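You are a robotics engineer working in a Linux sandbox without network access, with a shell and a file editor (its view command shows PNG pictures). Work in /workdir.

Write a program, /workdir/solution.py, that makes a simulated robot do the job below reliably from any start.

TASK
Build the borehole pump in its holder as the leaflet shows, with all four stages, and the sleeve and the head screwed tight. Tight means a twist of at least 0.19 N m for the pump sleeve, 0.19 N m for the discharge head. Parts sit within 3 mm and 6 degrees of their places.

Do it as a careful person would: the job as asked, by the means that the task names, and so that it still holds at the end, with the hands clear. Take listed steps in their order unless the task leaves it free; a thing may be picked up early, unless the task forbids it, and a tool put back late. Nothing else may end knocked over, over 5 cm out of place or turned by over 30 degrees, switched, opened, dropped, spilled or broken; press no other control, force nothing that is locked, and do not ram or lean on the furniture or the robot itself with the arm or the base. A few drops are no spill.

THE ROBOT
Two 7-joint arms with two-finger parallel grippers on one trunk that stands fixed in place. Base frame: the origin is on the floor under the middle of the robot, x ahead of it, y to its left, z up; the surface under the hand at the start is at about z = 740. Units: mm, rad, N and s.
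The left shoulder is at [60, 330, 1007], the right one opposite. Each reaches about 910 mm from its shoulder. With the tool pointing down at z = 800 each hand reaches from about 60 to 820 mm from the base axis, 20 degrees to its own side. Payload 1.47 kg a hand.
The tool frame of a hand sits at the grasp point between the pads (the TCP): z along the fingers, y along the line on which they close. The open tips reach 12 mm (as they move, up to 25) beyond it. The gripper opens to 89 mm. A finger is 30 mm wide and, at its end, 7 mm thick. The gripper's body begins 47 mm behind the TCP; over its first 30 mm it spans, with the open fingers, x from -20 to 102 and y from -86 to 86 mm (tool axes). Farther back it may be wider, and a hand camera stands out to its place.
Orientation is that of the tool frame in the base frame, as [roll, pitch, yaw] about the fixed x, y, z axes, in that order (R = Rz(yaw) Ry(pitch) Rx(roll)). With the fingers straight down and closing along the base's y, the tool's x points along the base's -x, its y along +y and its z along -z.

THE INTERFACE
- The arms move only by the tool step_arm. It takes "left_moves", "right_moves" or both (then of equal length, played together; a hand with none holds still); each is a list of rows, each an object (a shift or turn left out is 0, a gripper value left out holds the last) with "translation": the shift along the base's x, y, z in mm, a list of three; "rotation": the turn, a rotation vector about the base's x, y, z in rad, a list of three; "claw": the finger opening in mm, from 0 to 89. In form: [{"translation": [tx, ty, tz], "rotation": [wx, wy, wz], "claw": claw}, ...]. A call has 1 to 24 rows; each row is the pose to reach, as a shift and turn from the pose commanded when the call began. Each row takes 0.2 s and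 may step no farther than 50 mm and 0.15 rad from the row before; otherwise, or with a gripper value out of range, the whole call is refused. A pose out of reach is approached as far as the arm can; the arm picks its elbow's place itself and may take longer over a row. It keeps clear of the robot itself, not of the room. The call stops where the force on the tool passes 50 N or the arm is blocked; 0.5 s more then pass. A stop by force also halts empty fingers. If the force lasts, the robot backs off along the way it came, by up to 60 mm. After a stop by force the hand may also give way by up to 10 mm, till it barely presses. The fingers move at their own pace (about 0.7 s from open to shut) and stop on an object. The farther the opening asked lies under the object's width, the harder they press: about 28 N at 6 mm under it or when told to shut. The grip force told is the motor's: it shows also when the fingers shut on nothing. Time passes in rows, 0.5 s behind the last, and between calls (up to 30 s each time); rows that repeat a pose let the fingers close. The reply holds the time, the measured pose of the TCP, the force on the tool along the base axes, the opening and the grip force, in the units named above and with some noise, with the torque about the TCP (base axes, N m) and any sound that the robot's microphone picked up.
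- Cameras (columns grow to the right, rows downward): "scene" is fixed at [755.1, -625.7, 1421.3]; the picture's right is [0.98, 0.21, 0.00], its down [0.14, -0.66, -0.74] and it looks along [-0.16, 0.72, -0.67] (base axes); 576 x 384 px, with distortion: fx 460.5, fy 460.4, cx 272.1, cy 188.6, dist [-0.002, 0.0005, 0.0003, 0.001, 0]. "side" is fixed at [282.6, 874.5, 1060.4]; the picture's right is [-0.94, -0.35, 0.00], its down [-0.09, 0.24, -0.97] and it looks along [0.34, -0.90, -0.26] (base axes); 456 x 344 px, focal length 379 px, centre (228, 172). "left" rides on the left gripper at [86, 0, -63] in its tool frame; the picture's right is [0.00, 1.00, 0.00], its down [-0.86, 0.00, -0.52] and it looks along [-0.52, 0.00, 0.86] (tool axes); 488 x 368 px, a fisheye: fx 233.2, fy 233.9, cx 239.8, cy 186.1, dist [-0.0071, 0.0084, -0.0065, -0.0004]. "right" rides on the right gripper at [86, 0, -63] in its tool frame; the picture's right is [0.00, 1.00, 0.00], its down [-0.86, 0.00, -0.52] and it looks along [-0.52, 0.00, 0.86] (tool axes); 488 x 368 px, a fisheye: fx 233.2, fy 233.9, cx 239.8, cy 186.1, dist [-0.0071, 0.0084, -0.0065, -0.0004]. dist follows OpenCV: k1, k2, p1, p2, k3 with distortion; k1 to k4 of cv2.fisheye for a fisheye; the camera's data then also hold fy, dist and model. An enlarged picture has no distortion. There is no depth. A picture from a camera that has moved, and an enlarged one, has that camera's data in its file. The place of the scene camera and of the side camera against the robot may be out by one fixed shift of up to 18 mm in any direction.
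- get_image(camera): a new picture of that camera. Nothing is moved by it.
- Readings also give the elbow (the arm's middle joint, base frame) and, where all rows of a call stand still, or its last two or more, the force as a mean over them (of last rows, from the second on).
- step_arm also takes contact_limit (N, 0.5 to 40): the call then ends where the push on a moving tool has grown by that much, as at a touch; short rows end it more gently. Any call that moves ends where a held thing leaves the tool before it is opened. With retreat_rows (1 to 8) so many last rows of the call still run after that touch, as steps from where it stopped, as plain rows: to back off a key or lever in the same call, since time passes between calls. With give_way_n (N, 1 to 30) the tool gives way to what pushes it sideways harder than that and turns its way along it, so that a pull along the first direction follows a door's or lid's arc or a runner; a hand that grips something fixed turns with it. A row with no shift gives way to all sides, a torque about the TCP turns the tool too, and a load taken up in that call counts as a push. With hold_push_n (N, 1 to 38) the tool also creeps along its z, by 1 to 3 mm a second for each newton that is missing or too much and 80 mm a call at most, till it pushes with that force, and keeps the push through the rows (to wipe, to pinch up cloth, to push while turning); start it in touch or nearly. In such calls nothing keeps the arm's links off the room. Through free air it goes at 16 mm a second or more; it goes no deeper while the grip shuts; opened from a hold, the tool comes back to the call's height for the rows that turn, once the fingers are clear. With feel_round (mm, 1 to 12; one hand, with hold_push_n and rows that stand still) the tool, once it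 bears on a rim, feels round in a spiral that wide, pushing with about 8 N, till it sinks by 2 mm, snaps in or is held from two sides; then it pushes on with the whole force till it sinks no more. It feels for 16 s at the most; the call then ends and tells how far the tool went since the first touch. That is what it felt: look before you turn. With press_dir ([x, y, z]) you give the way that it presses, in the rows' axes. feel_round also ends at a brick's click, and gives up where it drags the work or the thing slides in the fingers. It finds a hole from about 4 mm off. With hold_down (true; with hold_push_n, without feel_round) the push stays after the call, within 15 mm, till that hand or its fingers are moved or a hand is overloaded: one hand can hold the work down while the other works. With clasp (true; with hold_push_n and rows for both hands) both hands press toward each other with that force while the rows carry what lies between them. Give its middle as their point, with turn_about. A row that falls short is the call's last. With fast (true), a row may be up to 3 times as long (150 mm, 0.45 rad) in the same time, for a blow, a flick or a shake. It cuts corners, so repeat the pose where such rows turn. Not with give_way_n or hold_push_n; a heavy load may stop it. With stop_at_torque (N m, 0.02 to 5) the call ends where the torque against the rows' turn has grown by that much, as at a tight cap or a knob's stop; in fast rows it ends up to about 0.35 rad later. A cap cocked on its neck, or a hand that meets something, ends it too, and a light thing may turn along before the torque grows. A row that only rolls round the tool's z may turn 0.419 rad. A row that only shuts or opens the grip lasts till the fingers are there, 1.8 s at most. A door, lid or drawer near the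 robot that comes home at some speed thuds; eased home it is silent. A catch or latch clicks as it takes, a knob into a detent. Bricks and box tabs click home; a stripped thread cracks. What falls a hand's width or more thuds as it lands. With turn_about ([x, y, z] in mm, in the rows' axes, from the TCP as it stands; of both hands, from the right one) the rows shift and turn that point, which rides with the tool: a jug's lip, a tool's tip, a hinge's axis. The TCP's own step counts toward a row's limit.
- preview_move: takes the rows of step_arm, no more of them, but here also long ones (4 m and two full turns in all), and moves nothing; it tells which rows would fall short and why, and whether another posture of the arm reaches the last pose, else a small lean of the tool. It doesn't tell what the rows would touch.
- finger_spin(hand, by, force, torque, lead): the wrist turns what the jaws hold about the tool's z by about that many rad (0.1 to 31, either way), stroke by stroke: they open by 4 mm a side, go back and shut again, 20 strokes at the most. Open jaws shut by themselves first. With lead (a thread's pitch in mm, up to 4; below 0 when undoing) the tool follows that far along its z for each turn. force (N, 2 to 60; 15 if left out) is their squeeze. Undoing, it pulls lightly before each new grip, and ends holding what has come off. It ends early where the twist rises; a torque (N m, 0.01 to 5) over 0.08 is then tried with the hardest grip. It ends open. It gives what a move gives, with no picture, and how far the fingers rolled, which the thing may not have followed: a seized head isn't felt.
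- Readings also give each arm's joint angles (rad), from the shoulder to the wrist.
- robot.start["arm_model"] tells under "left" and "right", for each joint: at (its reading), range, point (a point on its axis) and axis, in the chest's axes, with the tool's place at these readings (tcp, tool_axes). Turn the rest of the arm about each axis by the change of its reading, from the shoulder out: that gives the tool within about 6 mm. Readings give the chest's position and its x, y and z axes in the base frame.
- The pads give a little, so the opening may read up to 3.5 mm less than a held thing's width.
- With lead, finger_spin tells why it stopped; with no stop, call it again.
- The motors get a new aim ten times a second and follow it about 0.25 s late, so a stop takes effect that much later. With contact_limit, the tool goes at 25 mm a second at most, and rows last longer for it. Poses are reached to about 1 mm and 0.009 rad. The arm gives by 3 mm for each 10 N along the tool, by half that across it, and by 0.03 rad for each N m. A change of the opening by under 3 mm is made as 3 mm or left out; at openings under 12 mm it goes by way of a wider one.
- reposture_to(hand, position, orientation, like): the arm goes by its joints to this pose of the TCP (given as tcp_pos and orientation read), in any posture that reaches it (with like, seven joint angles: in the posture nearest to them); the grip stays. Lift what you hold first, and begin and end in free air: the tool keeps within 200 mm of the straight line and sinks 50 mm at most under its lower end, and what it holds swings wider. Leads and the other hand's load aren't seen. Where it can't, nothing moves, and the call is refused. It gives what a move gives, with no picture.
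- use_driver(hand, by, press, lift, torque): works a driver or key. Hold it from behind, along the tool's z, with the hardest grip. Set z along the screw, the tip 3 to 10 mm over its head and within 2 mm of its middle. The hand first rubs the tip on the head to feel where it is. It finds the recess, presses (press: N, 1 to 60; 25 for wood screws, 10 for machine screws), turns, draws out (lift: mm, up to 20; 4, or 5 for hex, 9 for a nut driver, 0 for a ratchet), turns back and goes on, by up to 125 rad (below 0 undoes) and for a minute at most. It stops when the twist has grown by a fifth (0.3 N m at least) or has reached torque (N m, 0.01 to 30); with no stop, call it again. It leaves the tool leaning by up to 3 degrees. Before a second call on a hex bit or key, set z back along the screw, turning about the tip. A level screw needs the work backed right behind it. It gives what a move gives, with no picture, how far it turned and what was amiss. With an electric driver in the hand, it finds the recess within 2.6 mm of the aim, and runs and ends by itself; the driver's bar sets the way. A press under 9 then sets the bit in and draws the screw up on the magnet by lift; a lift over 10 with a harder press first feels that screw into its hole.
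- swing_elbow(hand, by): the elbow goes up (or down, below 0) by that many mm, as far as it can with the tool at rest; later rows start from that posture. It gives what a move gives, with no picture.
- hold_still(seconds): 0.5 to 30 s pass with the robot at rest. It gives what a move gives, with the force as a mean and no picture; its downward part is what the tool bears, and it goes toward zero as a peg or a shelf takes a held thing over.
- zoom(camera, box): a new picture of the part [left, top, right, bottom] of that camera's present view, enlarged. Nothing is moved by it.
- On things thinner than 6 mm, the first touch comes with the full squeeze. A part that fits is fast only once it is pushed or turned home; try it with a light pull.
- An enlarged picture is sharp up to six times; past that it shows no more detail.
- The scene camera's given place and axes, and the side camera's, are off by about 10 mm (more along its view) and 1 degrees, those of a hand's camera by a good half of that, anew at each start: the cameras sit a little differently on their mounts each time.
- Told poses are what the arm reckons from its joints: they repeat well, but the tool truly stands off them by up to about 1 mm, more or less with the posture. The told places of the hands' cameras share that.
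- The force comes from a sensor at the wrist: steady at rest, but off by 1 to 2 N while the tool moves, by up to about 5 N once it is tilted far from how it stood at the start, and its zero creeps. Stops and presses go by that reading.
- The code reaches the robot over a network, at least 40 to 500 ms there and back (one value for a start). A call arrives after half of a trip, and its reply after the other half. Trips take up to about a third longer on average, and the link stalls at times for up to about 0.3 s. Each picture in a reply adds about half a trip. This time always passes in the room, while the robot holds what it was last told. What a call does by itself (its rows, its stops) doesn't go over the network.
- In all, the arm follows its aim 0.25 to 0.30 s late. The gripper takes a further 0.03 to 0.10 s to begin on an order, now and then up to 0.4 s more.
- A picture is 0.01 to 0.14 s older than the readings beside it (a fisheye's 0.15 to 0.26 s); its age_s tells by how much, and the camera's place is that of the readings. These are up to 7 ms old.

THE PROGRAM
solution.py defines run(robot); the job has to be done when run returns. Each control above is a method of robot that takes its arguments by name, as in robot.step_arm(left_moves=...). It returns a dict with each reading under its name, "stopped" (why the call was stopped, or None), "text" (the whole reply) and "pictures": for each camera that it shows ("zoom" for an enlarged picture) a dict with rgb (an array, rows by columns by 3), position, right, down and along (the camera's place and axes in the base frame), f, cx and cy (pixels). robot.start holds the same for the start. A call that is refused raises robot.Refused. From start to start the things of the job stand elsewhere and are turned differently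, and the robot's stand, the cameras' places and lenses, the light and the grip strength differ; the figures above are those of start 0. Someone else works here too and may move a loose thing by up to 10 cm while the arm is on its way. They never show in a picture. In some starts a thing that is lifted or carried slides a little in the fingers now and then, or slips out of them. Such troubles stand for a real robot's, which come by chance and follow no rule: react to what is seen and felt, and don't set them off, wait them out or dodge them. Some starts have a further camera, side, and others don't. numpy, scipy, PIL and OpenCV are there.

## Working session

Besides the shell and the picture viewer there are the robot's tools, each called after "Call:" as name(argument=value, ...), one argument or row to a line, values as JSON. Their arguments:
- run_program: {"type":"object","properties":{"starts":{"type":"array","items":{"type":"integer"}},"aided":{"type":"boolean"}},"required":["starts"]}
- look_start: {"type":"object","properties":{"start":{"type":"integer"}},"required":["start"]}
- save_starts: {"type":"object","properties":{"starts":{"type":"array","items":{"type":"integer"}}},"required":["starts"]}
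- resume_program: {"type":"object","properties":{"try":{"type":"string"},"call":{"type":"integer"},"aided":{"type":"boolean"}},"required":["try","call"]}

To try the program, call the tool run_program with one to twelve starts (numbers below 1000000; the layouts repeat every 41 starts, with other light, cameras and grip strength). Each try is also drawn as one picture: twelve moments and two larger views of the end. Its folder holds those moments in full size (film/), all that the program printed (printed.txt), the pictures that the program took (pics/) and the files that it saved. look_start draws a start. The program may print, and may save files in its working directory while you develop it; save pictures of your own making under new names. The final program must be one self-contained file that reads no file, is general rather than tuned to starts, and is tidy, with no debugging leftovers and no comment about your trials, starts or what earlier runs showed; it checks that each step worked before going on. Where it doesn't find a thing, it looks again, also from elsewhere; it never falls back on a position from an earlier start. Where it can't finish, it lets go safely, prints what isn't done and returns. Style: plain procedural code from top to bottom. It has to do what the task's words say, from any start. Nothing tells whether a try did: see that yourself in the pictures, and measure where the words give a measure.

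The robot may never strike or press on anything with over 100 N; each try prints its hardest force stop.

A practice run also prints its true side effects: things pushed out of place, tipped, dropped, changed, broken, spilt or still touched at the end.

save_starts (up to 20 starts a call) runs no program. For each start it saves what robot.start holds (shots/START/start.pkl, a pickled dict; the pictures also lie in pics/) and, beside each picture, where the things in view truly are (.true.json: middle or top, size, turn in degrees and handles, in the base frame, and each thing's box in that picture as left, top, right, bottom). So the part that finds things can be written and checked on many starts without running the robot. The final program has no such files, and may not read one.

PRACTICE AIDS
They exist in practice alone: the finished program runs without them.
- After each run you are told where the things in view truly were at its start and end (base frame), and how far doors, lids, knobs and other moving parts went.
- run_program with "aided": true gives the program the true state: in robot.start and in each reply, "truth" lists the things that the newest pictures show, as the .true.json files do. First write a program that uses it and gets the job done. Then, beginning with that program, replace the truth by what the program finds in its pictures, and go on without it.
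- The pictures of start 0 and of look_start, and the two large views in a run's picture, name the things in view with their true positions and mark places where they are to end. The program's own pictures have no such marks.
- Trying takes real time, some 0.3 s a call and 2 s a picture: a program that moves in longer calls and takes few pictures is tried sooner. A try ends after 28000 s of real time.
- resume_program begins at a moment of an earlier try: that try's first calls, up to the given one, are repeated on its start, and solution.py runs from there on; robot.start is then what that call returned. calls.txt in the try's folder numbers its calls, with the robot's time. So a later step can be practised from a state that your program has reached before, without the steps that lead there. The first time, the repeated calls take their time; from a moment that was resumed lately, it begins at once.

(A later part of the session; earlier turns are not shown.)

```bash
cd /workdir && cat src/e_see.py src/f_find.py
```

```text
# ---------------------------------------------------------------- outlines

def corners(kind):
    return np.array([corner[:2] for corner in SECTION[kind]], float)


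def outline(kind, eye, spacing=3.0):
    """Points and tangents of the edges that a part shows to an eye, in the part's own axes."""
    section = corners(kind)
    sides = np.roll(section, -1, 0) - section
    normals = sides[:, ::-1] * [1, -1]
    far, toward = np.hypot(*eye[:2]), np.arctan2(eye[1], eye[0])
    rows = []
    for i, (r, z) in enumerate(section):
        angles = np.linspace(-np.pi, np.pi, int(2 * np.pi * r / spacing), endpoint=False)
        facing = [n[0] * (far * np.cos(angles) - r) + n[1] * (eye[2] - z) > 0
                  for n in (normals[i - 1], normals[i])]
        convex = normals[i - 1] @ sides[i] < 0
        shown = facing[0] | facing[1] if len(SECTION[kind][i]) > 2 else (facing[0] != facing[1]) & convex
        rows += [(r, z, a, 0, 0, 1) for a in angles[shown]]
        if normals[i, 0] > 0:
            grazing = (r - normals[i, 1] / normals[i, 0] * (eye[2] - z)) / max(far, 1e-6)
            length = np.linalg.norm(sides[i])
            count = int(length * far / np.linalg.norm(eye) / spacing + 0.5) * (abs(grazing) < 1)
            rows += [(*(section[i] + sides[i] * (k + 0.5) / count), sign * np.arccos(grazing),
                      *(sides[i] / length), 0) for k in range(count) for sign in (1, -1)]
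    r, z, angle, outward, upward, round_ = np.transpose(rows)
    cos, sin = np.cos(angle + toward), np.sin(angle + toward)
    points = np.stack([r * cos, r * sin, z], 1)
    tangents = np.stack([outward * cos - round_ * sin, outward * sin + round_ * cos, upward], 1)
    solid = cv2.fillPoly(np.zeros((640, 160), np.uint8), [np.int32(section * 4)], 1)
    solid = cv2.erode(solid, np.ones((3, 3), np.uint8))
    rays = (eye - points) / np.linalg.norm(eye - points, axis=1, keepdims=True)
    probes = points[:, None] + rays[:, None] * np.geomspace(1.5, 140, 60)[:, None]
    hidden = sample(solid, np.stack([np.hypot(probes[..., 0], probes[..., 1]), probes[..., 2]], -1) * 4)
    return points[~hidden.any(1)], tangents[~hidden.any(1)]


def sample(image, pixels):
    """Nearest pixel values, zero outside the image."""
    u, v = np.rint(pixels[..., 0]).astype(int), np.rint(pixels[..., 1]).astype(int)
    inside = (u >= 0) & (u < image.shape[1]) & (v >= 0) & (v < image.shape[0])
    values = image[v * inside, u * inside]
    values[~inside] = 0
    return values


def edge_match(view, points, tangents):
    """How well the picture's edges follow these points (last but one axis): 0 to 1."""
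    pixels = project(view, points)
    along = (project(view, points + 0.2 * tangents) - pixels) @ [1, 1j]
    doubled = along ** 2 / (np.abs(along) ** 2 + 1e-9)
    return (sample(view['edges'], pixels) * doubled.conj()).real.mean(-1)


def edge_pixels(view, points, tangents, reach):
    """The picture's nearest strong edge across each point: pixels, normals and weights."""
    pixels = project(view, points)
    along = project(view, points + 0.2 * tangents) - pixels
    along /= np.linalg.norm(along, axis=1, keepdims=True) + 1e-9
    across = along[:, ::-1] * [1, -1]
    scale = view['f'] / np.median((points - view['eye']) @ view['axes'][:, 2])
    reach = max(reach * scale, 1.0)
    steps = np.arange(-np.ceil(2 * reach) - 1, np.ceil(2 * reach) + 1.1, 0.5)
    strips = [np.float32(pixels[:, None] + steps[:, None] * across[:, None] + side * along[:, None])
              for side in (-1.5, 0, 1.5)]
    colour = np.mean([cv2.remap(view['rgb'], strip, None, cv2.INTER_LINEAR,
                                borderMode=cv2.BORDER_REPLICATE) for strip in strips], 0)
    slope = np.linalg.norm(colour[:, 2:] - colour[:, :-2], axis=2)
    before, at, after = slope[:, :-2], slope[:, 1:-1], slope[:, 2:]
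    rank = np.sqrt(at) * (at >= before) * (at >= after) * np.exp(-0.5 * (steps[2:-2] / reach) ** 2)
    best = (np.arange(len(points)), rank.argmax(1))
    bend = np.minimum(before[best] - 2 * at[best] + after[best], -1e-6)
    offset = steps[2:-2][best[1]] + np.clip(0.25 * (before[best] - after[best]) / bend, -0.5, 0.5)
    inside = sample(np.ones(view['rgb'].shape[:2]), pixels)
    weight = np.minimum(at[best] / (0.06 * colour.mean((1, 2)) + 1), 1) * inside * (rank.max(1) > 0)
    return pixels + offset[:, None] * across, across, weight / scale


def refine(sights, start, steps, reaches=(1.5, 0.8, 0.5)):
    """Fits numbers to edges. sights(numbers) gives a (view, points, tangents) for each picture."""
    numbers, steps = np.array(start, float), np.array(steps, float)
    for reach in reaches:
        found = [edge_pixels(*sight, reach) for sight in sights(numbers)]

        def misses(change):
            return np.concatenate(
                [((project(view, points) - pixels) * across).sum(1) * weight
                 for (view, points, _), (pixels, across, weight) in zip(sights(numbers + change * steps), found)]
                + [0.05 * change])
        numbers = numbers + steps * least_squares(misses, np.zeros(len(steps)), loss='cauchy',
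                                                  f_scale=reach / 2).x
    return numbers




# ---------------------------------------------------------------- finding things

CELL = 2.0
CHART_CORNER = np.array([236.0, -660.0])
CHART_SIZE = (362, 720)


def thing(kind, place, rot=np.eye(3)):
    """Something on the table: the middle of its foot and its axes."""
    return SimpleNamespace(kind=kind, place=np.array(place, float), rot=rot)


def chart(views, height, measure):
    """A measure of the pictures, laid flat on the plane at this height: the mean over the views."""
    total, count = 0, 1e-3
    cells = np.float32([[150, 300], [150, 400], [250, 300], [250, 400]])
    for view in views:
        pixels = project(view, np.c_[CHART_CORNER + cells * CELL, [height] * 4])
        warp = cv2.getPerspectiveTransform(np.float32(pixels), cells)
        flat = cv2.warpPerspective(view['rgb'] / np.float32(view['grey'] / 128), warp, CHART_SIZE,
                                   borderMode=cv2.BORDER_REPLICATE)
        seen = cv2.warpPerspective(view['free'], warp, CHART_SIZE)
        total, count = total + measure(flat) * seen, count + seen
    return total / count


def peaks(field, pattern, reach, yaws, count):
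    """The best places (x, y, yaw, score) of a pattern, given in its own axes, on a chart."""
    span = np.arange(-reach, reach + 1, CELL)
    scores = []
    for yaw in yaws:
        kernel = pattern((span + 1j * span[:, None]) * np.exp(-1j * yaw))
        if np.iscomplexobj(field):
            kernel = kernel * np.exp(2j * yaw)
        scores.append(sum(cv2.filter2D(np.float32(part(field)), -1, np.float32(part(kernel)))
                          for part in (np.real, np.imag)[:1 + np.iscomplexobj(field)]))
    best = np.max(scores, 0)
    rows, columns = np.nonzero(best == cv2.dilate(best, np.ones((9, 9))))
    order = np.argsort(-best[rows, columns])[:count]
    return [(*(CHART_CORNER + [column * CELL, row * CELL]), yaws[np.argmax([s[row, column] for s in scores])],
             best[row, column]) for row, column in zip(rows[order], columns[order])]


def box(local, half_x, half_y):
    return (np.abs(local.real) < half_x) & (np.abs(local.imag) < half_y)


def contrast(inside, around):
    around = around & ~inside
    return inside / inside.sum() - around / around.sum()


def find_leaflet(views):
    """The middle of the leaflet's lower edge and its axes."""
    light = chart(views, TABLE + 5, lambda rgb: np.clip(np.log(rgb.mean(2) / 128 + 1e-3), -0.2, 0.3))
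    x, y, yaw, _ = peaks(light, lambda at: contrast(box(at - 6, 6, 210), box(at, 12, 230)), 240,
                         np.arange(-0.5, 0.51, 0.025), 1)[0]
    return thing('leaflet', [x, y, TABLE], turn([0, 0, yaw]))


def find_holder(views):
    blue = chart(views, TABLE + 8, lambda rgb: np.clip(np.log((rgb[..., 2] + 9) / (rgb[..., 0] + 9)), 0, 0.3))

    def plate(at):
        return contrast(box(at, 45, 70) & ~(box(at, 32, 39) & ~box(at, 22, 29)), box(at, 53, 78))
    x, y, yaw, score = peaks(blue, plate, 100, np.arange(-1.6, 1.6, 0.05), 1)[0]
    return thing('holder', [x, y, TABLE], turn([0, 0, yaw])) if score > 0.06 else None


def holder_edges(eye):
    """The far edges of the holder's plate and frame, in its own axes."""
    points, tangents = [], []
    for half, height in (((45.05, 69.9), 6.65), ((31.7, 38.7), 14.9)):
        for axis, sign in ((0, 1), (0, -1), (1, 1), (1, -1)):
            if sign * eye[axis] < half[axis] - 4:
                along = np.eye(3)[1 - axis]
                middle = sign * half[axis] * np.eye(3)[axis] + height * UP
                points += [middle + along * half[1 - axis] * share for share in np.linspace(-0.9, 0.9, 20)]
                tangents += [along] * 20
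    return np.array(points), np.array(tangents)


def shifts(reach, step):
    span = np.arange(-reach, reach + step / 2, step)
    return np.array([(x, y, 0.0) for x in span for y in span])


def finger_edges(tcp, tool):
    """Edges of the fingers, 50 mm open, in the base frame."""
    lines = np.array([[(-12, 25.35, 21.55), (12, 25.35, 21.55)], [(15, 32.6, 20), (15, 32.6, 12)],
                      [(15, 28, 20.95), (15, 31, 20.95)]])
    lines = np.vstack([lines, lines * [1, -1, 1]]) @ tool.T
    ways = np.tile(lines[:, 1] - lines[:, 0], (60, 1))
    points = tcp + np.tile(lines[:, 0], (60, 1)) + np.linspace(0, 1, len(ways))[:, None] * ways
    return points, ways / np.linalg.norm(ways, axis=1, keepdims=True)


def fit_mount(views, holder, close_view, close_edges):
    """The camera's mounting error and the holder's pose that fit views of the holder and the fingers."""
    edges = [holder_edges((view['eye'] - holder.place) @ holder.rot) for view in views]

    def sights(numbers):
        rot = turn([0, 0, numbers[8]]) @ holder.rot
        place = holder.place + [*numbers[6:8], 0]
        return [(corrected(view, numbers), points @ rot.T + place, tangents @ rot.T)
                for view, (points, tangents) in zip(views, edges)] + [(corrected(close_view, numbers), *close_edges)]
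    steps, seen = np.array([4, 4, 8, 0.01, 0.01, 0.01, 10, 10, 0.05]), []
    near = np.vstack([shifts(14, 0.5) + depth * UP for depth in range(-20, 21, 2)]) @ close_view['axes'].T
    for (view, points, tangents), offsets in zip(sights(np.zeros(9)), [shifts(24, 1)] * len(views) + [near]):
        soft = dict(view, edges=cv2.GaussianBlur(view['edges'].real, (0, 0), 2)
                    + 1j * cv2.GaussianBlur(view['edges'].imag, (0, 0), 2))
        few = slice(None, None, 7 if offsets is near else 1)
        best = edge_match(soft, points[few] + offsets[:, None], tangents[few]).argmax()
        seen.append(project(view, points + offsets[best]))
    rough = least_squares(lambda change: np.concatenate(
        [(project(view, points) - pixels).ravel() for (view, points, _), pixels in zip(sights(change * steps), seen)]
        + [10 * change]), np.zeros(9), loss='soft_l1', f_scale=3).x
    numbers = refine(sights, rough * steps, steps, (2, 1.2, 0.8, 0.5))
    placed = thing('holder', holder.place + [*numbers[6:8], 0], turn([0, 0, numbers[8]]) @ holder.rot)
    return numbers[:6], placed, [edge_match(*sight) for sight in sights(numbers)]


def ring(radius, height):
    angles = np.linspace(0, 2 * np.pi, 24, endpoint=False)
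    return np.c_[radius * np.cos(angles), radius * np.sin(angles), [height] * 24]


def edges_of(part, view):
    """The outline that a part shows in a view, in the base frame."""
    eye = (view['eye'] - part.place) @ part.rot
    points, tangents = holder_edges(eye) if part.kind == 'holder' else outline(part.kind, eye)
    return points @ part.rot.T + part.place, tangents @ part.rot.T


def likeness(part, view, reach):
    """How like the part the picture is near its place (None: out of view), and the best shift."""
    points, tangents = edges_of(part, view)
    if sample(view['free'], project(view, points)).mean() < 0.9:
        return None
    offsets = shifts(reach, 1.0)
    matches = edge_match(view, points + offsets[:, None], tangents)
    score, place = matches.max(), part.place + offsets[matches.argmax()]
    if part.kind in LOOKS:
        top, around = (np.median(sample(view['rgb'], project(view, place + ring(*at))), 0) + 5
                       for at in (LOOKS[part.kind][1], (corners(part.kind)[:, 0].max() + 14, 0)))
        red, green, blue = np.log(top / (view['grey'] + 5))
        inner = sample(view['rgb'], project(view, place + np.vstack([ring(6, 12), ring(10, 12)])))
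        looks = [red - green, blue - green, np.log(top[1] / around[1]), np.log(inner[:, 1] + 10).std()]
        score -= np.abs(looks - np.clip(looks, *np.transpose(LOOKS[part.kind][2:]))) @ [2, 2, 0.5, 2]
    return score, offsets[matches.argmax()]


def lying_sleeve(middle, yaw):
    """The sleeve on its side, its axis toward yaw."""
    return thing('sleeve', np.array([*middle[:2], TABLE + 29]) - 68 * heading(yaw),
                 turn([0, 0, yaw]) @ turn([0, np.pi / 2, 0]))


def candidates(views, kind):
    if kind == 'sleeve':
        found = peaks(chart(views, TABLE + 45, edge_field),
                      lambda at: contrast(box(at, 68, 26), box(at, 80, 26)) + box(at, 68, 26) / 1770,
                      100, np.arange(-1.6, 1.6, 0.05), 3)
        return [lying_sleeve((x, y), yaw + change) for x, y, yaw, _ in found for change in (-0.06, 0, 0.06)]
    radius, height = LOOKS[kind][0]
    found = peaks(chart(views, TABLE + height, edge_field),
                  lambda at: np.exp(-((np.abs(at) - radius) / 2) ** 2 + 2j * np.angle(at) + 1j * np.pi),
                  34, [0], 20)
    return [thing(kind, [x, y, TABLE]) for x, y, _, _ in found]


def gap(part, points):
    """How far points are from the part's outer hull."""
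    local = (points - part.place) @ part.rot
    if part.kind == 'leaflet':
        return np.maximum(local @ [-np.cos(0.45), 0, np.sin(0.45)], np.abs(local[..., 1]) - 212) - 5
    if part.kind == 'holder':
        return np.min([np.linalg.norm(np.maximum(np.abs(local) - block, 0), axis=-1)
                       for block in ([45, 70, 13], [32, 39, 16])], 0)
    far, section = np.hypot(local[..., 0], local[..., 1]), corners(part.kind)
    blocks = [(section[section[:, 1] >= top, 0].max(), top) for top in set(section[:, 1])]
    return np.min([np.hypot(np.maximum(far - radius, 0), local[..., 2] - np.clip(local[..., 2], 0, top))
                   for radius, top in blocks], 0)


def middle_of(part):
    return part.place + part.rot[:, 2] * (68 if part.kind == 'sleeve' else 8)


def find_parts(views, wanted):
    """The parts that the views show, of each kind as many as are wanted at the most."""
    top = np.array([np.sin(0.5), 0, np.cos(0.5)]) * 297
    sheet = np.array([[0, -210, 0], [0, 210, 0], top + [0, 210, 0], top - [0, 210, 0]])
    for view in views:
        corners_ = sheet @ S.leaflet.rot.T + S.leaflet.place + 5 * UP
        if ((corners_ - view['eye']) @ view['axes'][:, 2]).min() > 10:
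            cv2.fillConvexPoly(view['free'], np.int32(project(view, corners_)), 0)
    rated, parts = [], []
    for kind in set(wanted):
        for part in candidates(views, kind):
            if gap(S.holder, middle_of(part) * [1, 1, 0] + TABLE * UP) == 0:
                continue
            near = [view for view in views if sample(view['free'], project(view, middle_of(part)[None]))[0]]
            results = [likeness(part, view, 10 if kind == 'sleeve' else 3) for view in near]
            results = [result for result in results if result]
            if results:
                scores = [score for score, _ in results]
                part.place = part.place + results[np.argmax(scores)][1]
                part.score = (max(scores) + np.mean(scores)) / 2
                rated.append(part)
    for part in sorted(rated, key=lambda part: 0.2 * (part.kind == 'bush') - part.score):
        apart = all(gap(other, middle_of(part)) > 4 and gap(part, middle_of(other)) > 4 for other in parts)
        if part.score > 0.3 and apart and sum(p.kind == part.kind for p in parts) < wanted.count(part.kind):
            parts.append(part)
    return parts
```

```bash
cd /workdir && cat src/g_plan.py src/h_hold.py
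```

```text
# ---------------------------------------------------------------- choosing poses

def tip(opening):
    """How far the finger tips reach beyond the TCP."""
    return np.sqrt(55 ** 2 - (opening / 2 - 9.03) ** 2) - 30.04


def gripper(opening):
    """Points on the hand, in the tool's axes."""
    points = [(x, side * (opening / 2 + out), tip(opening) - back) for x in (-15, -5, 5, 15) for side in (1, -1)
              for out, back in ((0, 0), (7, 0), (13, 10), (14, 25), (20, 43), (31, 60), (42, 76))]
    points += [(x, y, -47) for x in (-22, 0, 22) for y in range(-52, 53, 13)]
    points += [(x, y, z) for x in (-35, 35) for y in range(-52, 53, 13) for z in (-60, -90)]
    points += [(x, y, z) for x in range(44, 105, 15) for y in (-14, 0, 14) for z in (-56, -88)]
    points += [(-57, y, z) for y in (-17, 0, 17) for z in (-92, -115, -135)]
    return np.vstack([points] + [ring(48, z) for z in (-120, -170, -220, -270)])


def room(points, without=()):
    """How far points are from everything known on the table."""
    things = [S.holder, S.leaflet] + S.stack + S.parts
    return np.min([gap(other, points) for other in things if not any(other is part for part in without)], 0)


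def effort(hand, places, rots, opening, without=(), back=80):
    """What it costs to bring the tool to these poses along its own axis (infinite: it cannot)."""
    places, rots = np.reshape(places, (-1, 3)), np.reshape(rots, (-1, 3, 3))
    cost = np.maximum(posture(hand, places, rots)[1], posture(hand, places - back * rots[:, :, 2], rots)[1])
    for i in np.flatnonzero(np.isfinite(cost)):
        points = places[i] + gripper(opening) @ rots[i].T
        clear = room(np.vstack([points - way * rots[i][:, 2] for way in (0, back / 4, back / 2, back)]), without).min()
        cost[i] += max(0, 14 - clear) ** 2 / 40 if clear > 1.5 and points[:, 2].min() > TABLE + 0.5 else np.inf
    return cost


def view_from(target, sides, slopes, distance, radius):
    """Looks at a target from the easiest of these sides; a slope is the angle from straight above."""
    options = []
    for hand, slope in product(HANDS, slopes):
        out, poses = bearing(hand, target), []
        for side in sides:
            ray = np.sin(slope) * heading(side) + np.cos(slope) * UP
            for lean in (0, 0.3, 0.6, 0.9):
                for yaw in np.pi + np.arange(-4, 5) * 0.5:
                    rot = turn(lean * heading(out - np.pi / 2)) @ aim(out + yaw)
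                    off = np.arccos(ray @ rot @ [np.sin(0.4), 0, -np.cos(0.4)])
                    if off < 0.4:
                        poses.append((target + distance * ray - rot @ CAMERA_PLACE, rot, off + lean / 3))
        if poses:
            places, rots, costs = zip(*poses)
            costs = effort(hand, places, rots, 89, back=0) + costs + 0.3 * arrived(hand, parking(hand), 10)
            options.append((costs.min() + 4 * abs(slope - slopes[0]), hand, places[costs.argmin()], rots[costs.argmin()]))
    cost, hand, place, rot = min(options, key=lambda option: option[0], default=[np.inf] * 4)
    if not np.isfinite(cost):
        return None
    travel(hand, place, rot, 89)
    return look(hand, target, radius)


def free_spots(radius, without=()):
    """Places on the table near the robot with room round them, the roomiest first."""
    spots = np.array([(x, y, TABLE) for x in range(360, 661, 30) for y in range(-330, 451, 30)], float)
    clear = np.minimum(room(spots + 8 * UP, without), room(spots + 50 * UP, without))
    return spots[np.argsort(-np.minimum(clear, 3 * radius))[:(clear > radius).sum()]]


# ---------------------------------------------------------------- looking round

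def sweep(nudge=0.0):
    """Pictures of the whole table, by hand."""
    views = {hand: [] for hand in HANDS}
    for hand, rows in (('left', (440, 190)), ('right', (-320, -60))):
        for y, columns in zip(rows, ((0, 1), (1, 0))):
            for far in columns:
                target, rot = np.array([460 + 275 * far, y + nudge, TABLE]), aim(np.pi, 0.52 * far)
                travel(hand, viewpoint(target, rot, 0.28, 390), rot)
                views[hand].append(look(hand, target, 215))
    return views


def calibrate(hand):
    """Learns how the hand's camera sits from four views of the holder."""
    target, out = S.holder.place + 8 * UP, bearing(hand, S.holder.place)
    views = []
    fingers(hand, 89)
    for yaw, slant, distance in ((1.7, 0.55, 305), (np.pi, 0.55, 300), (np.pi, 0.05, 400), (-1.7, 0.55, 305)):
        rot = turn(0.3 * heading(out - np.pi / 2)) @ aim(out + yaw)
        travel(hand, viewpoint(target, rot, slant, distance), rot, height=TABLE + 200)
        views.append(look(hand, target, 105))
    fingers(hand, 50)
    tcp, rot = pose(hand)
    mount, holder, matches = fit_mount(views, S.holder, look(hand, tcp + 12 * rot[:, 2], 52), finger_edges(tcp, rot))
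    note('mount', hand, mount * [1, 1, 1, 100, 100, 100], holder.place, np.array(matches))
    if np.mean(matches[:-1]) < 0.6 or matches[-1] < 0.7:
        raise Trouble('the holder is not seen clearly')
    S.mount[hand], S.holder = mount, holder


def get_bearings():
    """Finds the holder, the leaflet and the parts, and sets the cameras right."""
    for nudge in (0, 60, -60):
        views = sweep(nudge)
        S.holder = find_holder(views['left'] + views['right'])
        try:
            if S.holder is None:
                raise Trouble('the holder is not found')
            calibrate('right')
            calibrate('left')
        except Trouble as trouble:
            print(trouble)
            continue
        views = [corrected(view, S.mount[hand]) for hand in HANDS for view in views[hand]]
        S.leaflet = find_leaflet(views)
        S.parts = find_parts(views, still_wanted())
        return
    raise Trouble('the holder is not found')


def still_wanted():
    return [kind for kind, _ in STEPS[len(S.stack):]]


def look_again(place):
    """Brings the list of parts up to date round a place."""
    target = np.array([*place[:2], TABLE])
    view = view_from(target, bearing(nearer_hand(target), target) + [2.5, np.pi, 3.8], (0, 0.25, 0.5), 370, 190)
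    if view is None:
        return
    S.parts = [part for part in S.parts if likeness(part, view, 1) is None]
    wanted = still_wanted()
    for part in S.parts:
        wanted.remove(part.kind)
    S.parts += find_parts([view], wanted)


def nearer_hand(place):
    return min(HANDS, key=lambda hand: np.linalg.norm(place - shoulder(hand)))


def search(kind):
    """The parts of a kind; if none is known, the whole table is looked over anew."""
    for nudge in (40, -40):
        if not any(part.kind == kind for part in S.parts):
            views = sweep(nudge)
            S.parts = find_parts(views['left'] + views['right'], still_wanted())
    parts = [part for part in S.parts if part.kind == kind]
    if not parts:
        raise Trouble(f'the {kind} is not found')
    return parts


def confirm(part, view):
    """Fits a part on the table to a close view; if it is not there, looks round for it."""
    points, tangents = edges_of(part, view)
    offsets = shifts(9, 0.6)
    matches = edge_match(view, points + offsets[:, None], tangents)
    note('locate', part.kind, matches.max(), offsets[matches.argmax()])
    if matches.max() < 0.35:
        look_again(part.place)
        raise Trouble(f'the {part.kind} is no longer where it was')
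    part.place, points = part.place + offsets[matches.argmax()], points + offsets[matches.argmax()]
    middle, lying = middle_of(part), part.rot[2, 2] < 0.9

    def moved(numbers):
        rot = turn([0, 0, numbers[2] * lying])
        return rot, middle - rot @ middle + [*numbers[:2], 0]

    def sights(numbers):
        rot, shift = moved(numbers)
        return [(view, points @ rot.T + shift, tangents @ rot.T)]
    rot, shift = moved(refine(sights, [0, 0, 0], [1, 1, 0.03], (2.5, 1.5, 0.8, 0.5)[1 - lying:]))
    part.place, part.rot = rot @ part.place + shift, rot @ part.rot


def best_yaw(part, view, groups, period):
    """The part's turn that lays its marks best on the picture's edges.

    Marks are lines (start, end) in groups; one counts while it is on the side of the camera."""
    yaws, scores = np.arange(0, period, 0.02), []
    shares = np.linspace(0.1, 0.9, 10)[:, None, None]
    for yaw in yaws:
        scores.append(0)
        for group, all_round in groups:
            lines = np.array(group) @ (part.rot @ turn([0, 0, yaw])).T
            near = all_round | (lines.sum(1)[:, :2] @ (view['eye'] - part.place)[:2] > 0)
            starts, ways = lines[near, 0], lines[near, 1] - lines[near, 0]
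            scores[-1] += edge_match(view, part.place + starts + shares * ways, ways / 20).mean()
    scores = np.array(scores)
    scores = scores + np.roll(scores, 1) + np.roll(scores, -1)
    note('yaw', part.kind, np.degrees(yaws[scores.argmax()]), scores.max() / 3, np.median(scores) / 3)
    return part.rot @ turn([0, 0, yaws[scores.argmax()]])


def body_turn(body, view):
    """The body's axes: x along the flats of its foot, toward a corner of its hexagon shaft."""
    shaft = [[5.77 * heading(k * np.pi / 3) + z * UP for z in (52, 122)] for k in range(6)]
    ribs = [[23.6 * heading((k + 0.5) * np.pi / 2 + side) + z * UP for z in (13, 30)]
            for k in range(4) for side in (-0.106, 0.106)]
    flats = [[(-18, y, 0), (18, y, 0)] for y in (-22, 22)]
    flats += [[(x, y, 0), (x, y, 8)] for x in (-18.1, 18.1) for y in (-22, 22)]
    return best_yaw(body, view, [(shaft, False), (ribs, False), (flats, False)], np.pi)


def bore_turn(impeller, view):
    """The impeller's axes: x toward a corner of its hexagon bore."""
    bore = [[6.1 * heading(angle) + 19 * UP for angle in np.array([k, k + 1]) * np.pi / 3] for k in range(6)]
    return best_yaw(impeller, view, [(bore, True)], np.pi / 3)


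# ---------------------------------------------------------------- picking up and putting down

def carried():
    """The held part, where it is now."""
    tcp, rot = pose(S.held.hand)
    return thing(S.held.kind, tcp + rot @ S.held.place, rot @ S.held.rot)


def tool_for(place, rot):
    """The pose of the tool that brings the held part to this pose."""
    tool = rot @ S.held.rot.T
    return place - tool @ S.held.place, tool


def check_hold():
    hand, kind = S.held.hand, S.held.kind
    if S.now[hand + '_grip_width'] < S.held.width - 4.5:
        S.lost, S.held = pose(hand)[0], None
        raise Trouble(f'the {kind} slipped out of the fingers')


def upright_grip(part, yaw, tilt, aside=0):
    """The tool's pose for a part that stands; aside moves the part across the pads."""
    width, height, lowest = GRIP[part.kind]
    aside = aside - 15 * np.sin(tilt)
    height = max(height, lowest + 15 * abs(np.sin(tilt)) + aside * np.sin(tilt))
    rot = aim(yaw, tilt)
    return part.place + height * UP - rot @ [aside, 0, tip(width)], rot


def yaw_of(rot):
    return np.arctan2(-rot[0, 1], rot[1, 1])


def plan_upright(parts, seat=None):
    """The cost, hand, part and pose of the easiest grip on one of these standing parts.

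    With a seat, the way over the pump counts too. Parts near the pump go first."""
    options = [(np.inf, None, parts[0], None)]
    for (tilt, aside), part, hand in product(UPRIGHT_GRIPS, parts, HANDS):
        cost = 2.5 * abs(tilt) + abs(aside) / 4 + min(np.linalg.norm(part.place - S.holder.place) - 130, 0) / 30
        if cost > min(option[0] for option in options) or np.linalg.norm(part.place - shoulder(hand)) > 950:
            continue
        yaws = yaw_of(part.rot) + np.arange(0, 6.28, np.pi / 3 if part.kind == 'body' else np.pi / 12)
        poses = [upright_grip(part, yaw, tilt, aside) for yaw in yaws]
        costs = effort(hand, *zip(*poses), GRIP[part.kind][0] + 14, [part])
        if seat is not None and np.isfinite(costs.min()):
            above = thing(part.kind, [*S.holder.place[:2], max(seat, stack_top() + 10)])
            there = posture(hand, *zip(*[upright_grip(above, yaw, tilt) for yaw in np.arange(12) * np.pi / 6]))[1]
            cost += min(2 * np.maximum(there, np.roll(there, 1)).min(), 4)
        options.append((cost + costs.min(), hand, part, poses[costs.argmin()]))
    note('plan', min(options, key=lambda option: option[0])[:2])
    return min(options, key=lambda option: option[0])


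def take(hand, part, grip, lift=60):
    """Looks at the part from near by, grips it and lifts it."""
    width = GRIP[part.kind][0]
    offset, axes = (grip[0] - part.place) @ part.rot, part.rot.T @ grip[1]
    travel(hand, grip[0] - 80 * grip[1][:, 2], grip[1], width + 14 if part.rot[2, 2] > 0.9 else width + 12)
    size = np.ptp(corners(part.kind)[:, 1])
    view = look(hand, part.place + part.rot[:, 2] * size / 2, max(size / 2 + 20, corners(part.kind)[:, 0].max() + 45))
    confirm(part, view)
    place, rot = part.place + part.rot @ offset, part.rot @ axes
    line(hand, place - 45 * rot[:, 2], rot)
    line(hand, place, rot, touch=8)
    gripped = arrived(hand, place, 2.5) and fingers(hand, width - 8)
    note('grip', part.kind, gripped, pose(hand)[0] - place, np.degrees(np.arccos(min(1, -rot[2, 2]))))
    if abs(gripped - width + 0.7) > 2.2:
        fingers(hand, width + 14)
        line(hand, place - 80 * rot[:, 2])
        look_again(part.place)
        raise Trouble(f'the {part.kind} was not gripped')
    tcp, rot = pose(hand)
    S.held = thing(part.kind, (part.place - tcp) @ rot, rot.T @ part.rot)
    S.held.hand, S.held.width = hand, gripped
    S.parts = [other for other in S.parts if other is not part]
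    line(hand, over(hand, tcp, rot, tcp[2] + lift)[0] if lift > 60 else tcp + lift * UP)
    check_hold()


def carry(place, rot):
    """Takes the held part to a pose in free air, high over everything on the way."""
    tcp, tool = tool_for(place, rot)
    hang = tcp[2] - place[2]
    try:
        travel(S.held.hand, tcp, tool, height=max(stack_top(), TABLE + 60) + 55 + hang)
    finally:
        check_hold()


def sight_held(view):
    """Corrects the held part's place between the fingers from a view of it."""
    tcp, tool = pose(S.held.hand)
    points, tangents = edges_of(carried(), view)
    points, tangents = (points - tcp) @ tool, tangents @ tool
    rays = points[:, None] + np.linspace(0.02, 0.8, 40)[:, None] * (CAMERA_PLACE - points[:, None])
    behind = ((np.abs(rays[..., 0]) < 16) & (rays[..., 2] < tip(S.held.width) + 1)
              & (np.abs(np.abs(rays[..., 1]) - S.held.width / 2 - 7) < 7.5)).any(1)
    shown = ~behind & (sample(view['free'], project(view, tcp + points @ tool.T)) > 0)
    points, tangents = points[shown], tangents[shown]

    def sights(numbers):
        rot = tool @ turn([0, numbers[3], 0])
        return [(view, points @ rot.T + tcp + tool @ numbers[:3], tangents @ rot.T)]
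    offsets = np.array([(x, y, z) for x, z, _ in shifts(9, 1) for y in (-1, 0, 1)])
    slid = [(edge_match(view, sight[1] + (offsets @ tool.T)[:, None], sight[2]), pitch)
            for pitch in np.arange(-0.3, 0.31, 0.06) for sight in sights([0, 0, 0, pitch])]
    matches, pitch = max(slid, key=lambda found: found[0].max())
    free = refine(sights, [*offsets[matches.argmax()], pitch], [1, 1, 1, 0.05], (1.0, 0.6, 0.4))
    level = np.c_[np.linalg.svd(tool[2:])[2][1:].T]
    flat = refine(lambda numbers: sights([*(level @ numbers), 0]), [0, 0], [1, 1], (1.5, 0.8, 0.4))
    flat = np.append(level @ flat, 0)
    scores = [edge_match(*sights(numbers)[0]) for numbers in (flat, free)]
    note('held', S.held.kind, flat, free, np.array(scores))
    numbers = free if scores[1] > scores[0] + 0.06 else flat
    if max(scores) < 0.4:
        raise Trouble(f'the {S.held.kind} sits askew in the fingers')
    rot = turn([0, numbers[3], 0])
    S.held.place, S.held.rot = rot @ S.held.place + numbers[:3], rot @ S.held.rot
    note_truth(carried())


def let_go(back=80):
    """Opens the fingers and draws the hand back; returns the part as it was left."""
    hand, part, width = S.held.hand, carried(), S.held.width
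    fingers(hand, width + 11)
    S.held = None
    tcp, rot = pose(hand)
    line(hand, tcp - back * rot[:, 2])
    return part


def lower_to_table(place, rot):
    """Sets the held part down gently from just over its place."""
    hand = S.held.hand
    line(hand, *tool_for(place + 22 * UP, rot))
    line(hand, *tool_for(place - 6 * UP, rot), touch=5)
    check_hold()
    part = let_go()
    S.parts.append(thing(part.kind, [*part.place[:2], place[2]], rot))
    return S.parts[-1]


def set_aside():
    """Stands the held part on a free place that the arm next to the pump reaches with ease."""
    hand = S.held.hand
    main = nearer_hand(S.holder.place)
    spots = free_spots(45)
    spots = spots[np.linalg.norm((spots - shoulder(main))[:, :2], axis=1) < 620][:25]
    goals = [(spot, turn([0, 0, yaw])) for spot in spots for yaw in np.arange(8) * np.pi / 4]
    costs = effort(hand, *zip(*[tool_for(*goal) for goal in goals]), S.held.width + 14)
    place, rot = goals[np.argmin(costs + 0.005 * np.arange(len(goals)))]
    carry(place + 70 * UP, rot)
    return lower_to_table(place, rot)
```

```bash
cd /workdir && cat src/i_build.py src/j_sleeve.py src/z_main.py; cat dev.py
```

```text
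# ---------------------------------------------------------------- building

def stack_top():
    return max([TABLE + 16] + [part.place[2] + corners(part.kind)[:, 1].max() for part in S.stack])


def sight_axis(view):
    """Where the pump's axis is, as this view shows it."""
    top = S.holder
    for part in S.stack:
        if part.kind not in ('screen', 'poppet'):
            top = part
    points, tangents = edges_of(top, view)
    offsets = shifts(3, 0.5)
    start = offsets[edge_match(view, points + offsets[:, None], tangents).argmax()]
    shift = refine(lambda numbers: [(view, points + [*numbers, 0], tangents)], start[:2], [1, 1], (0.8, 0.5))
    match = edge_match(view, points + [*shift, 0], tangents)
    note('axis', top.kind, top.place[:2] + shift - S.holder.place[:2], match)
    return top.place[:2] + shift * (match > 0.35)


def easiest_turn(seat, height, turns):
    """Which of these turns of the held part the arm brings over the pump and down with most ease."""
    poses = [tool_for(S.holder.place * [1, 1, 0] + z * UP, rot) for rot in turns
             for z in (height, max(seat, height - 110))]
    costs = posture(S.held.hand, *zip(*poses))[1].reshape(-1, 2).max(1)
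    costs = costs + [0.1 * abs((yaw_of(tool) - bearing(S.held.hand, S.holder.place)) % (2 * np.pi) - np.pi)
                     for _, tool in poses[::2]]
    return turns[costs.argmin()] if costs.min() < 1.6 else None


def insert(seat):
    """Lowers the held part onto its seat. Returns False if the arm cannot get there with this grip."""
    hand, kind = S.held.hand, S.held.kind
    period = {'body': np.pi, 'impeller': np.pi / 3}.get(kind, np.pi / 12)
    turns = [S.holder.rot @ turn([0, 0, np.pi / 2 + yaw]) for yaw in np.arange(0, 6.28, period)]
    height = max(stack_top(), TABLE + 154) + 10
    for attempt in range(4):
        rot = easiest_turn(seat, height, turns)
        if rot is None:
            return False
        beside = S.holder.place + 70 * heading(yaw_of(tool_for(S.holder.place, rot)[1]))
        beside[2] = height
        if attempt == 0:
            carry(beside, rot)
        else:
            line(hand, *tool_for(beside, rot))
        top = np.array([*S.holder.place[:2], min(seat, stack_top())])
        view = look(hand, (beside + 10 * UP + top) / 2, 100)
        check_hold()
        sight_held(view)
        if kind == 'impeller':
            S.held.rot = pose(hand)[1].T @ bore_turn(carried(), view)
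            rot = min(turns, key=lambda option: np.abs(option - carried().rot).sum())
        axis = sight_axis(view)
        tcp, tool = tool_for(np.append(axis, stack_top() + 10), rot)
        if kind == 'body':
            line(hand, *tool_for(np.append(axis, height), rot))
        line(hand, tcp, tool)
        if np.abs(pose(hand)[0] - tcp)[:2].max() > 0.55:
            line(hand, tcp, tool)
        goal = tool_for(np.append(axis, seat), rot)[0]
        if S.stack:
            shaft = np.append(axis, S.stack[0].place[2] + 146)
            goal[2] += max(0, (-43.5 - (shaft - goal) @ tool[:, 2]) / -tool[2, 2])
        stopped = line(hand, goal + 0.5 * UP, tool, touch=6)
        check_hold()
        short = pose(hand)[0][2] - goal[2]
        note('lower', kind, stopped, short, pose(hand)[0] - goal, S.now[hand + '_wrist_force'])
        if short < 3:
            return True
        line(hand, tcp, tool)
    raise Trouble(f'the {kind} does not go onto its seat')


def check_seat(hand, kind, seat):
    """Looks whether the part lies on its seat."""
    part = thing(kind, [*S.holder.place[:2], seat])
    tcp, rot = pose(hand)
    top = part.place + UP * min(corners(kind)[:, 1].max(), 46 if kind == 'body' else 999)
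    place = viewpoint(top, rot, 0.5, 180)
    place[2] = max(place[2], stack_top() + 35, top[2] + 50)
    line(hand, place, claw=70)
    view = look(hand, top + 15 * UP, 70)
    points, tangents = edges_of(part, view)
    heights, offsets = np.arange(-3, 100.0), shifts(2.25, 0.75)
    matches = edge_match(view, points + (heights[:, None, None] * UP + offsets)[:, :, None], tangents).max(1)
    note('seated', kind, heights[matches.argmax()], matches.max(), matches[np.abs(heights) < 3].max(), matches[np.abs(heights) > 8].max())
    if matches[heights <= 3].max() < max(0.3, matches.max() - 0.1):
        raise Trouble(f'the {kind} is not seen on its seat')


def screw_tight(hand, kind, seat):
    """Screws down the part that the open fingers stand round, with the tool upright."""
    width, height, _ = GRIP[kind]
    place = np.append(S.axis, seat + THREAD[kind] + height - tip(width))
    line(hand, place, aim(yaw_of(pose(hand)[1])))
    turned = 0
    for _ in range(4):
        reply = call('finger_spin', hand=hand, by=14, force=20, torque=2 * TIGHT, lead=PITCH)
        turned += reply['fingers rolled']
        note('spin', kind, reply['fingers rolled'], reply['stopped'], pose(hand)[0] - place, reply['text'].splitlines()[-4:])
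        if reply['stopped']:
            break
    if 'rose to the torque' not in str(reply['stopped']):
        raise Trouble(f'the {kind} does not come tight')


def move_away(part):
    """Moves a loose part to where it has room."""
    if part.rot[2, 2] < 0.9:
        lay_nearer(part, False)
        return
    cost, hand, _, grip = plan_upright([part])
    if not np.isfinite(cost):
        raise Trouble(f'there is no way to grip the {part.kind}')
    take(hand, part, grip)
    set_aside()


def clear_holder():
    """Moves late parts away from the holder, where the growing pump would bar the way to them."""
    column = S.holder.place + 29 * UP
    for part in list(S.parts):
        near = gap(part, column) < 65 if part.kind == 'sleeve' else np.linalg.norm(part.place - S.holder.place) < 78
        if near and part.kind in dict(STEPS[10:]):
            move_away(part)


def fit_part(kind, seat):
    """Takes a part of this kind and puts it onto the pump."""
    for _ in range(4):
        if kind == 'sleeve':
            stand_sleeve()
        parts = search(kind)
        if kind == 'body':
            view = view_from(parts[0].place + 45 * UP, np.arange(12) * np.pi / 6, [0.85], 270, 80)
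            confirm(parts[0], view)
            parts[0].rot = body_turn(parts[0], view)
        cost, hand, part, grip = plan_upright(parts, seat)
        others = [other for other in S.parts if other is not part and gap(other, middle_of(part)) < 70]
        if others and not np.isfinite(cost):
            move_away(min(others, key=lambda other: gap(other, middle_of(part))))
            continue
        if not np.isfinite(cost):
            raise Trouble(f'there is no way to grip the {kind}')
        take(hand, part, grip)
        if insert(seat + THREAD.get(kind, 0)):
            break
        set_aside()
    else:
        raise Trouble(f'the {kind} cannot be brought over the pump')
    S.axis = carried().place[:2]
    let_go(0 if kind in THREAD else 60)
    if kind in THREAD:
        screw_tight(hand, kind, seat)
        line(hand, pose(hand)[0] + 45 * UP)
    check_seat(hand, kind, seat)
    S.stack.append(thing(kind, [*S.holder.place[:2], seat]))


# ---------------------------------------------------------------- standing the sleeve up

def axis_yaw(part):
    return np.arctan2(part.rot[1, 2], part.rot[0, 2])


def label_end(sleeve, view):
    """Above 0 if the label is seen near the sleeve's top, below 0 if near its foot, else 0."""
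    eye = (view['eye'] - sleeve.place) @ sleeve.rot
    angles = np.arctan2(eye[1], eye[0]) + np.linspace(-1.15, 1.15, 24)
    skin = np.array([[29 * heading(angle) + z * UP for z in range(12, 125, 2)] for angle in angles])
    level = np.log(sample(view['rgb'], project(view, sleeve.place + skin @ sleeve.rot.T)).mean(2) + 20)
    printed = np.abs(np.diff(level, axis=1)) > 0.15
    surplus = printed[:, -24:].mean() - printed[:, :24].mean()
    note('label', surplus)
    return surplus * (abs(surplus) > 0.025)


def read_arrow(sleeve):
    """Turns the lying sleeve's axes the way of its arrow. Returns False if the label is not seen."""
    for side in (1, -1):
        sides = axis_yaw(sleeve) + side * np.pi / 2 + np.array([-0.4, 0, 0.4])
        view = view_from(middle_of(sleeve), sides, (0.9, 0.7, 0.5), 280, 90)
        if view is None:
            continue
        confirm(sleeve, view)
        end = label_end(sleeve, view)
        if end:
            turned = lying_sleeve(middle_of(sleeve), axis_yaw(sleeve) + np.pi * (end < 0))
            sleeve.place, sleeve.rot = turned.place, turned.rot
            return True
    return False


def lying_grips(sleeve, along, yaws, tilts):
    """Poses of the tool for the lying sleeve, so far from its foot, and how awkward each is."""
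    grips = []
    for yaw, tilt, roll in product(yaws, tilts, (0, 0.2, -0.2, 0.4, -0.4, 0.6, -0.6)):
        rot = aim(axis_yaw(sleeve) + yaw, tilt, roll)
        place = sleeve.place + along * sleeve.rot[:, 2] - tip(58) * rot[:, 2]
        depth = min(14, ((place + gripper(70) @ rot.T)[:, 2].min() - TABLE - 2) / -rot[2, 2])
        if depth > 3:
            grips.append((place + depth * rot[:, 2], rot, 1.5 * abs(roll) + abs(tilt - tilts[0]) + (14 - depth) / 8))
    return grips


def easiest_grip(sleeve, grips):
    """The cost, the hand and the pose of the easiest of these grips."""
    places, rots, costs = zip(*grips)
    costs = np.array([effort(hand, places, rots, 70, [sleeve]) + costs for hand in HANDS])
    hand, best = np.unravel_index(costs.argmin(), costs.shape)
    return costs.min(), HANDS[hand], (places[best], rots[best])


def raising_grip(sleeve):
    """A slanting grip near the top, from which a quarter turn stands the sleeve up."""
    return easiest_grip(sleeve, lying_grips(sleeve, 90, [0], (0.78, 0.55, 1.0)))


def lay_nearer(sleeve, arrow_known):
    """Lays the sleeve where it is easy to see from both sides and to stand up."""
    cost, hand, grip = easiest_grip(sleeve, lying_grips(sleeve, 68, [0, np.pi], (0, 0.3, -0.3, 0.55, 0.8)))
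    note('relay', cost, hand)
    if not np.isfinite(cost):
        raise Trouble('there is no way to grip the sleeve')
    take(hand, sleeve, grip)
    goals, costs = [], []
    for spot in free_spots(80)[::2]:
        for yaw in bearing(hand, spot) + np.array([1.57, -1.57, 2.3, -2.3, 3.14])[:5 if arrow_known else 2]:
            goals.append(lying_sleeve(spot, yaw))
            goals[-1].rot = turn([0, 0, yaw - axis_yaw(carried())]) @ carried().rot
            costs.append(abs(np.linalg.norm((spot - shoulder(hand))[:2]) - 540) / 100 + len(goals) / 500)
    costs = costs + effort(hand, *zip(*[tool_for(goal.place, goal.rot) for goal in goals]), 70)
    goal = goals[costs.argmin()]
    carry(goal.place + 60 * UP, goal.rot)
    lower_to_table(goal.place, goal.rot)


def stand_sleeve():
    """Stands the sleeve on the table with its arrow up."""
    for _ in range(4):
        sleeve = search('sleeve')[0]
        if sleeve.rot[2, 2] > 0.9:
            return
        known = read_arrow(sleeve)
        cost, hand, grip = raising_grip(sleeve)
        note('raise', known, cost, hand)
        if known and cost < 2.5:
            take(hand, sleeve, grip, lift=130)
            set_aside()
        else:
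            lay_nearer(sleeve, known)
    raise Trouble('the sleeve cannot be stood up')


def note(*args):
    np.set_printoptions(precision=2, suppress=True, linewidth=200, legacy='1.25')
    with open('notes.txt', 'a') as f:
        print(int(S.now['clock']), *[round(float(a), 2) if isinstance(a, (float, np.floating)) else a for a in args], file=f)


def note_truth(part):
    names = {'body': 'inlet body', 'bush': 'shaft bush', 'seat': 'valve seat'}
    things = [t for t in S.seen.get('truth') or [] if names.get(part.kind, part.kind) in t['name']]
    if things:
        middle = part.place + part.rot[:, 2] * corners(part.kind)[:, 1].max() / 2
        t = min(things, key=lambda t: np.linalg.norm(t['centre'] - middle))
        tool = pose(S.held.hand)[1]
        error = (middle - t['centre']) @ turn([0, 0, yaw_of(tool)])
        note('TRUTH', part.kind, error, 'tilt', t.get('tilt'), np.degrees(np.arccos(min(1, part.rot[2, 2]))),
             'yaw', (np.degrees(np.arctan2(part.rot[1, 0], part.rot[0, 0])) - t['yaw'] + 30) % 60 - 30)


def run(robot):
    S.robot, S.now, S.arms = robot, robot.start, robot.start['arm_model']
    S.chest = np.array(robot.start['chest position'])
    S.mount = {hand: np.zeros(6) for hand in HANDS}
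    S.stack, S.parts, S.held = [], [], None
    get_bearings()
    note([(p.kind, round(p.score, 2)) for p in S.parts])
    for kind, seat in STEPS:
        for attempt in range(3):
            try:
                if not S.stack:
                    clear_holder()
                fit_part(kind, TABLE + seat)
                break
            except Trouble as trouble:
                note('TROUBLE', trouble)
                print(int(S.now['clock']), trouble)
                if S.held or 'seat' in str(trouble):
                    return
        else:
            return
    for hand in HANDS:
        park(hand)
    print('done')
import json,glob,pickle,sys,numpy as np,cv2
from PIL import Image
np.set_printoptions(precision=2,suppress=True,linewidth=170)
import os
exec(''.join(open(f).read() for f in sorted(glob.glob('/workdir/src/[a-l]_*.py'))))
NAMES={'inlet body':'body','inlet screen':'screen','stage impeller':'impeller','stage diffuser':'diffuser','bearing spider':'spider','flanged shaft bush':'bush','valve seat':'seat','valve poppet':'poppet','pump sleeve':'sleeve','discharge head':'head'}
def note(*a): pass
def truth(s):
    T={}
    for f in glob.glob(f'/workdir/shots/{s%41}/pics/*.true.json'):
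        for t in json.load(open(f))['things']:
            if t['name'] in NAMES: T[(t['name'],tuple(t['centre']))]=dict(t,kind=NAMES[t['name']])
    return list(T.values())
def load(f,err=np.zeros(6)):
    p=json.load(open(f.replace('.png','.json')));p['rgb']=np.array(Image.open(f).convert('RGB'))
    v=prepared(p,err);v['raw']=p['rgb'];v['file']=f;return v
def draw(v,P,col=(255,0,0),k=1,im=None):
    if im is None: im=cv2.resize(v['raw'],None,fx=k,fy=k,interpolation=cv2.INTER_CUBIC)
    for u in (project(v,P)+0.5)*k-0.5: cv2.circle(im,(int(u[0]*16),int(u[1]*16)),16,col,-1,cv2.LINE_AA,4)
    return im
def sheet(ims,cols,out='/workdir/tmp/a.png'):
    h=max(i.shape[0] for i in ims);w=max(i.shape[1] for i in ims);M=np.zeros((h*((len(ims)+cols-1)//cols),w*cols,3),np.uint8)
    for k,i in enumerate(ims): M[k//cols*h:k//cols*h+i.shape[0],k%cols*w:k%cols*w+i.shape[1]]=i
    Image.fromarray(M).save(out)
def setup(s=0):
    d=pickle.load(open(f'/workdir/shots/{s}/start.pkl','rb'));S.arms=d['arm_model'];S.chest=np.array(d['chest position']);S.now=d
def surveys():
    """(start, views) with calibrated cameras where the run has calibration pictures"""
    out=[]
    for d in sorted(glob.glob('/workdir/runs/02[56]_start*')):
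        s=int(d.split('start')[-1]);fs=sorted(glob.glob(d+'/pics/*zoom.png'));V=[load(f) for f in fs]
        if len(fs)>=16:
            c=d+'/mount.npy'
            if not os.path.exists(c):
                h=find_holder(V[:8]);np.save(c,[fit_mount(V[12:16],h)[0],fit_mount(V[8:12],h)[0]])
            m=np.load(c);V=[corrected(v,m[i//4]) for i,v in enumerate(V[:8])]
        out.append((s,V[:8],len(fs)>=16))
    return out
def calsets(pattern):
    out=[]
    for d in sorted(glob.glob(pattern)):
        fs=sorted(glob.glob(d+'/pics/*zoom.png'))
        if len(fs)<18: continue
        V=[load(f) for f in fs[:18]];h=find_holder(V[:8])
        for hand,o in (('right',8),('left',13)):
            out.append(dict(name=d[-7:]+hand,views=[V[o],V[o+1],V[o+2],V[o+3+('028' in d)]],fingers=V[o+4-('028' in d)],holder=h))
    return out
def runviews(d,word):
    """(note words, calibrated view, holder) for each note line holding the word"""
    calls=np.array([float(l.split()[1]) for l in open(f'{d}/calls.txt') if 'zoom' in l])
    fs=sorted(glob.glob(f'{d}/pics/*zoom.png'));M={}
    for c in calsets(d):
        v=c['fingers'];R=v['told_axes']@CAMERA_AXES.T;tcp=v['told_eye']-R@CAMERA_PLACE
        m,h,q=fit_mount(c['views'],c['holder'],v,finger_edges(tcp,R));M['right' if 'right' in c['name'] else 'left']=m
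    out=[];hand='left'
    for l in open(f'{d}/notes.txt'):
        if ' plan ' in l or ' raise ' in l or ' relay ' in l: hand='right' if 'right' in l else 'left'
        if word in l:
            f=fs[np.argmin(np.abs(calls-int(l.split()[0])-0.5))];out.append((l.split(),load(f,M[hand]),h,hand))
    return out
```

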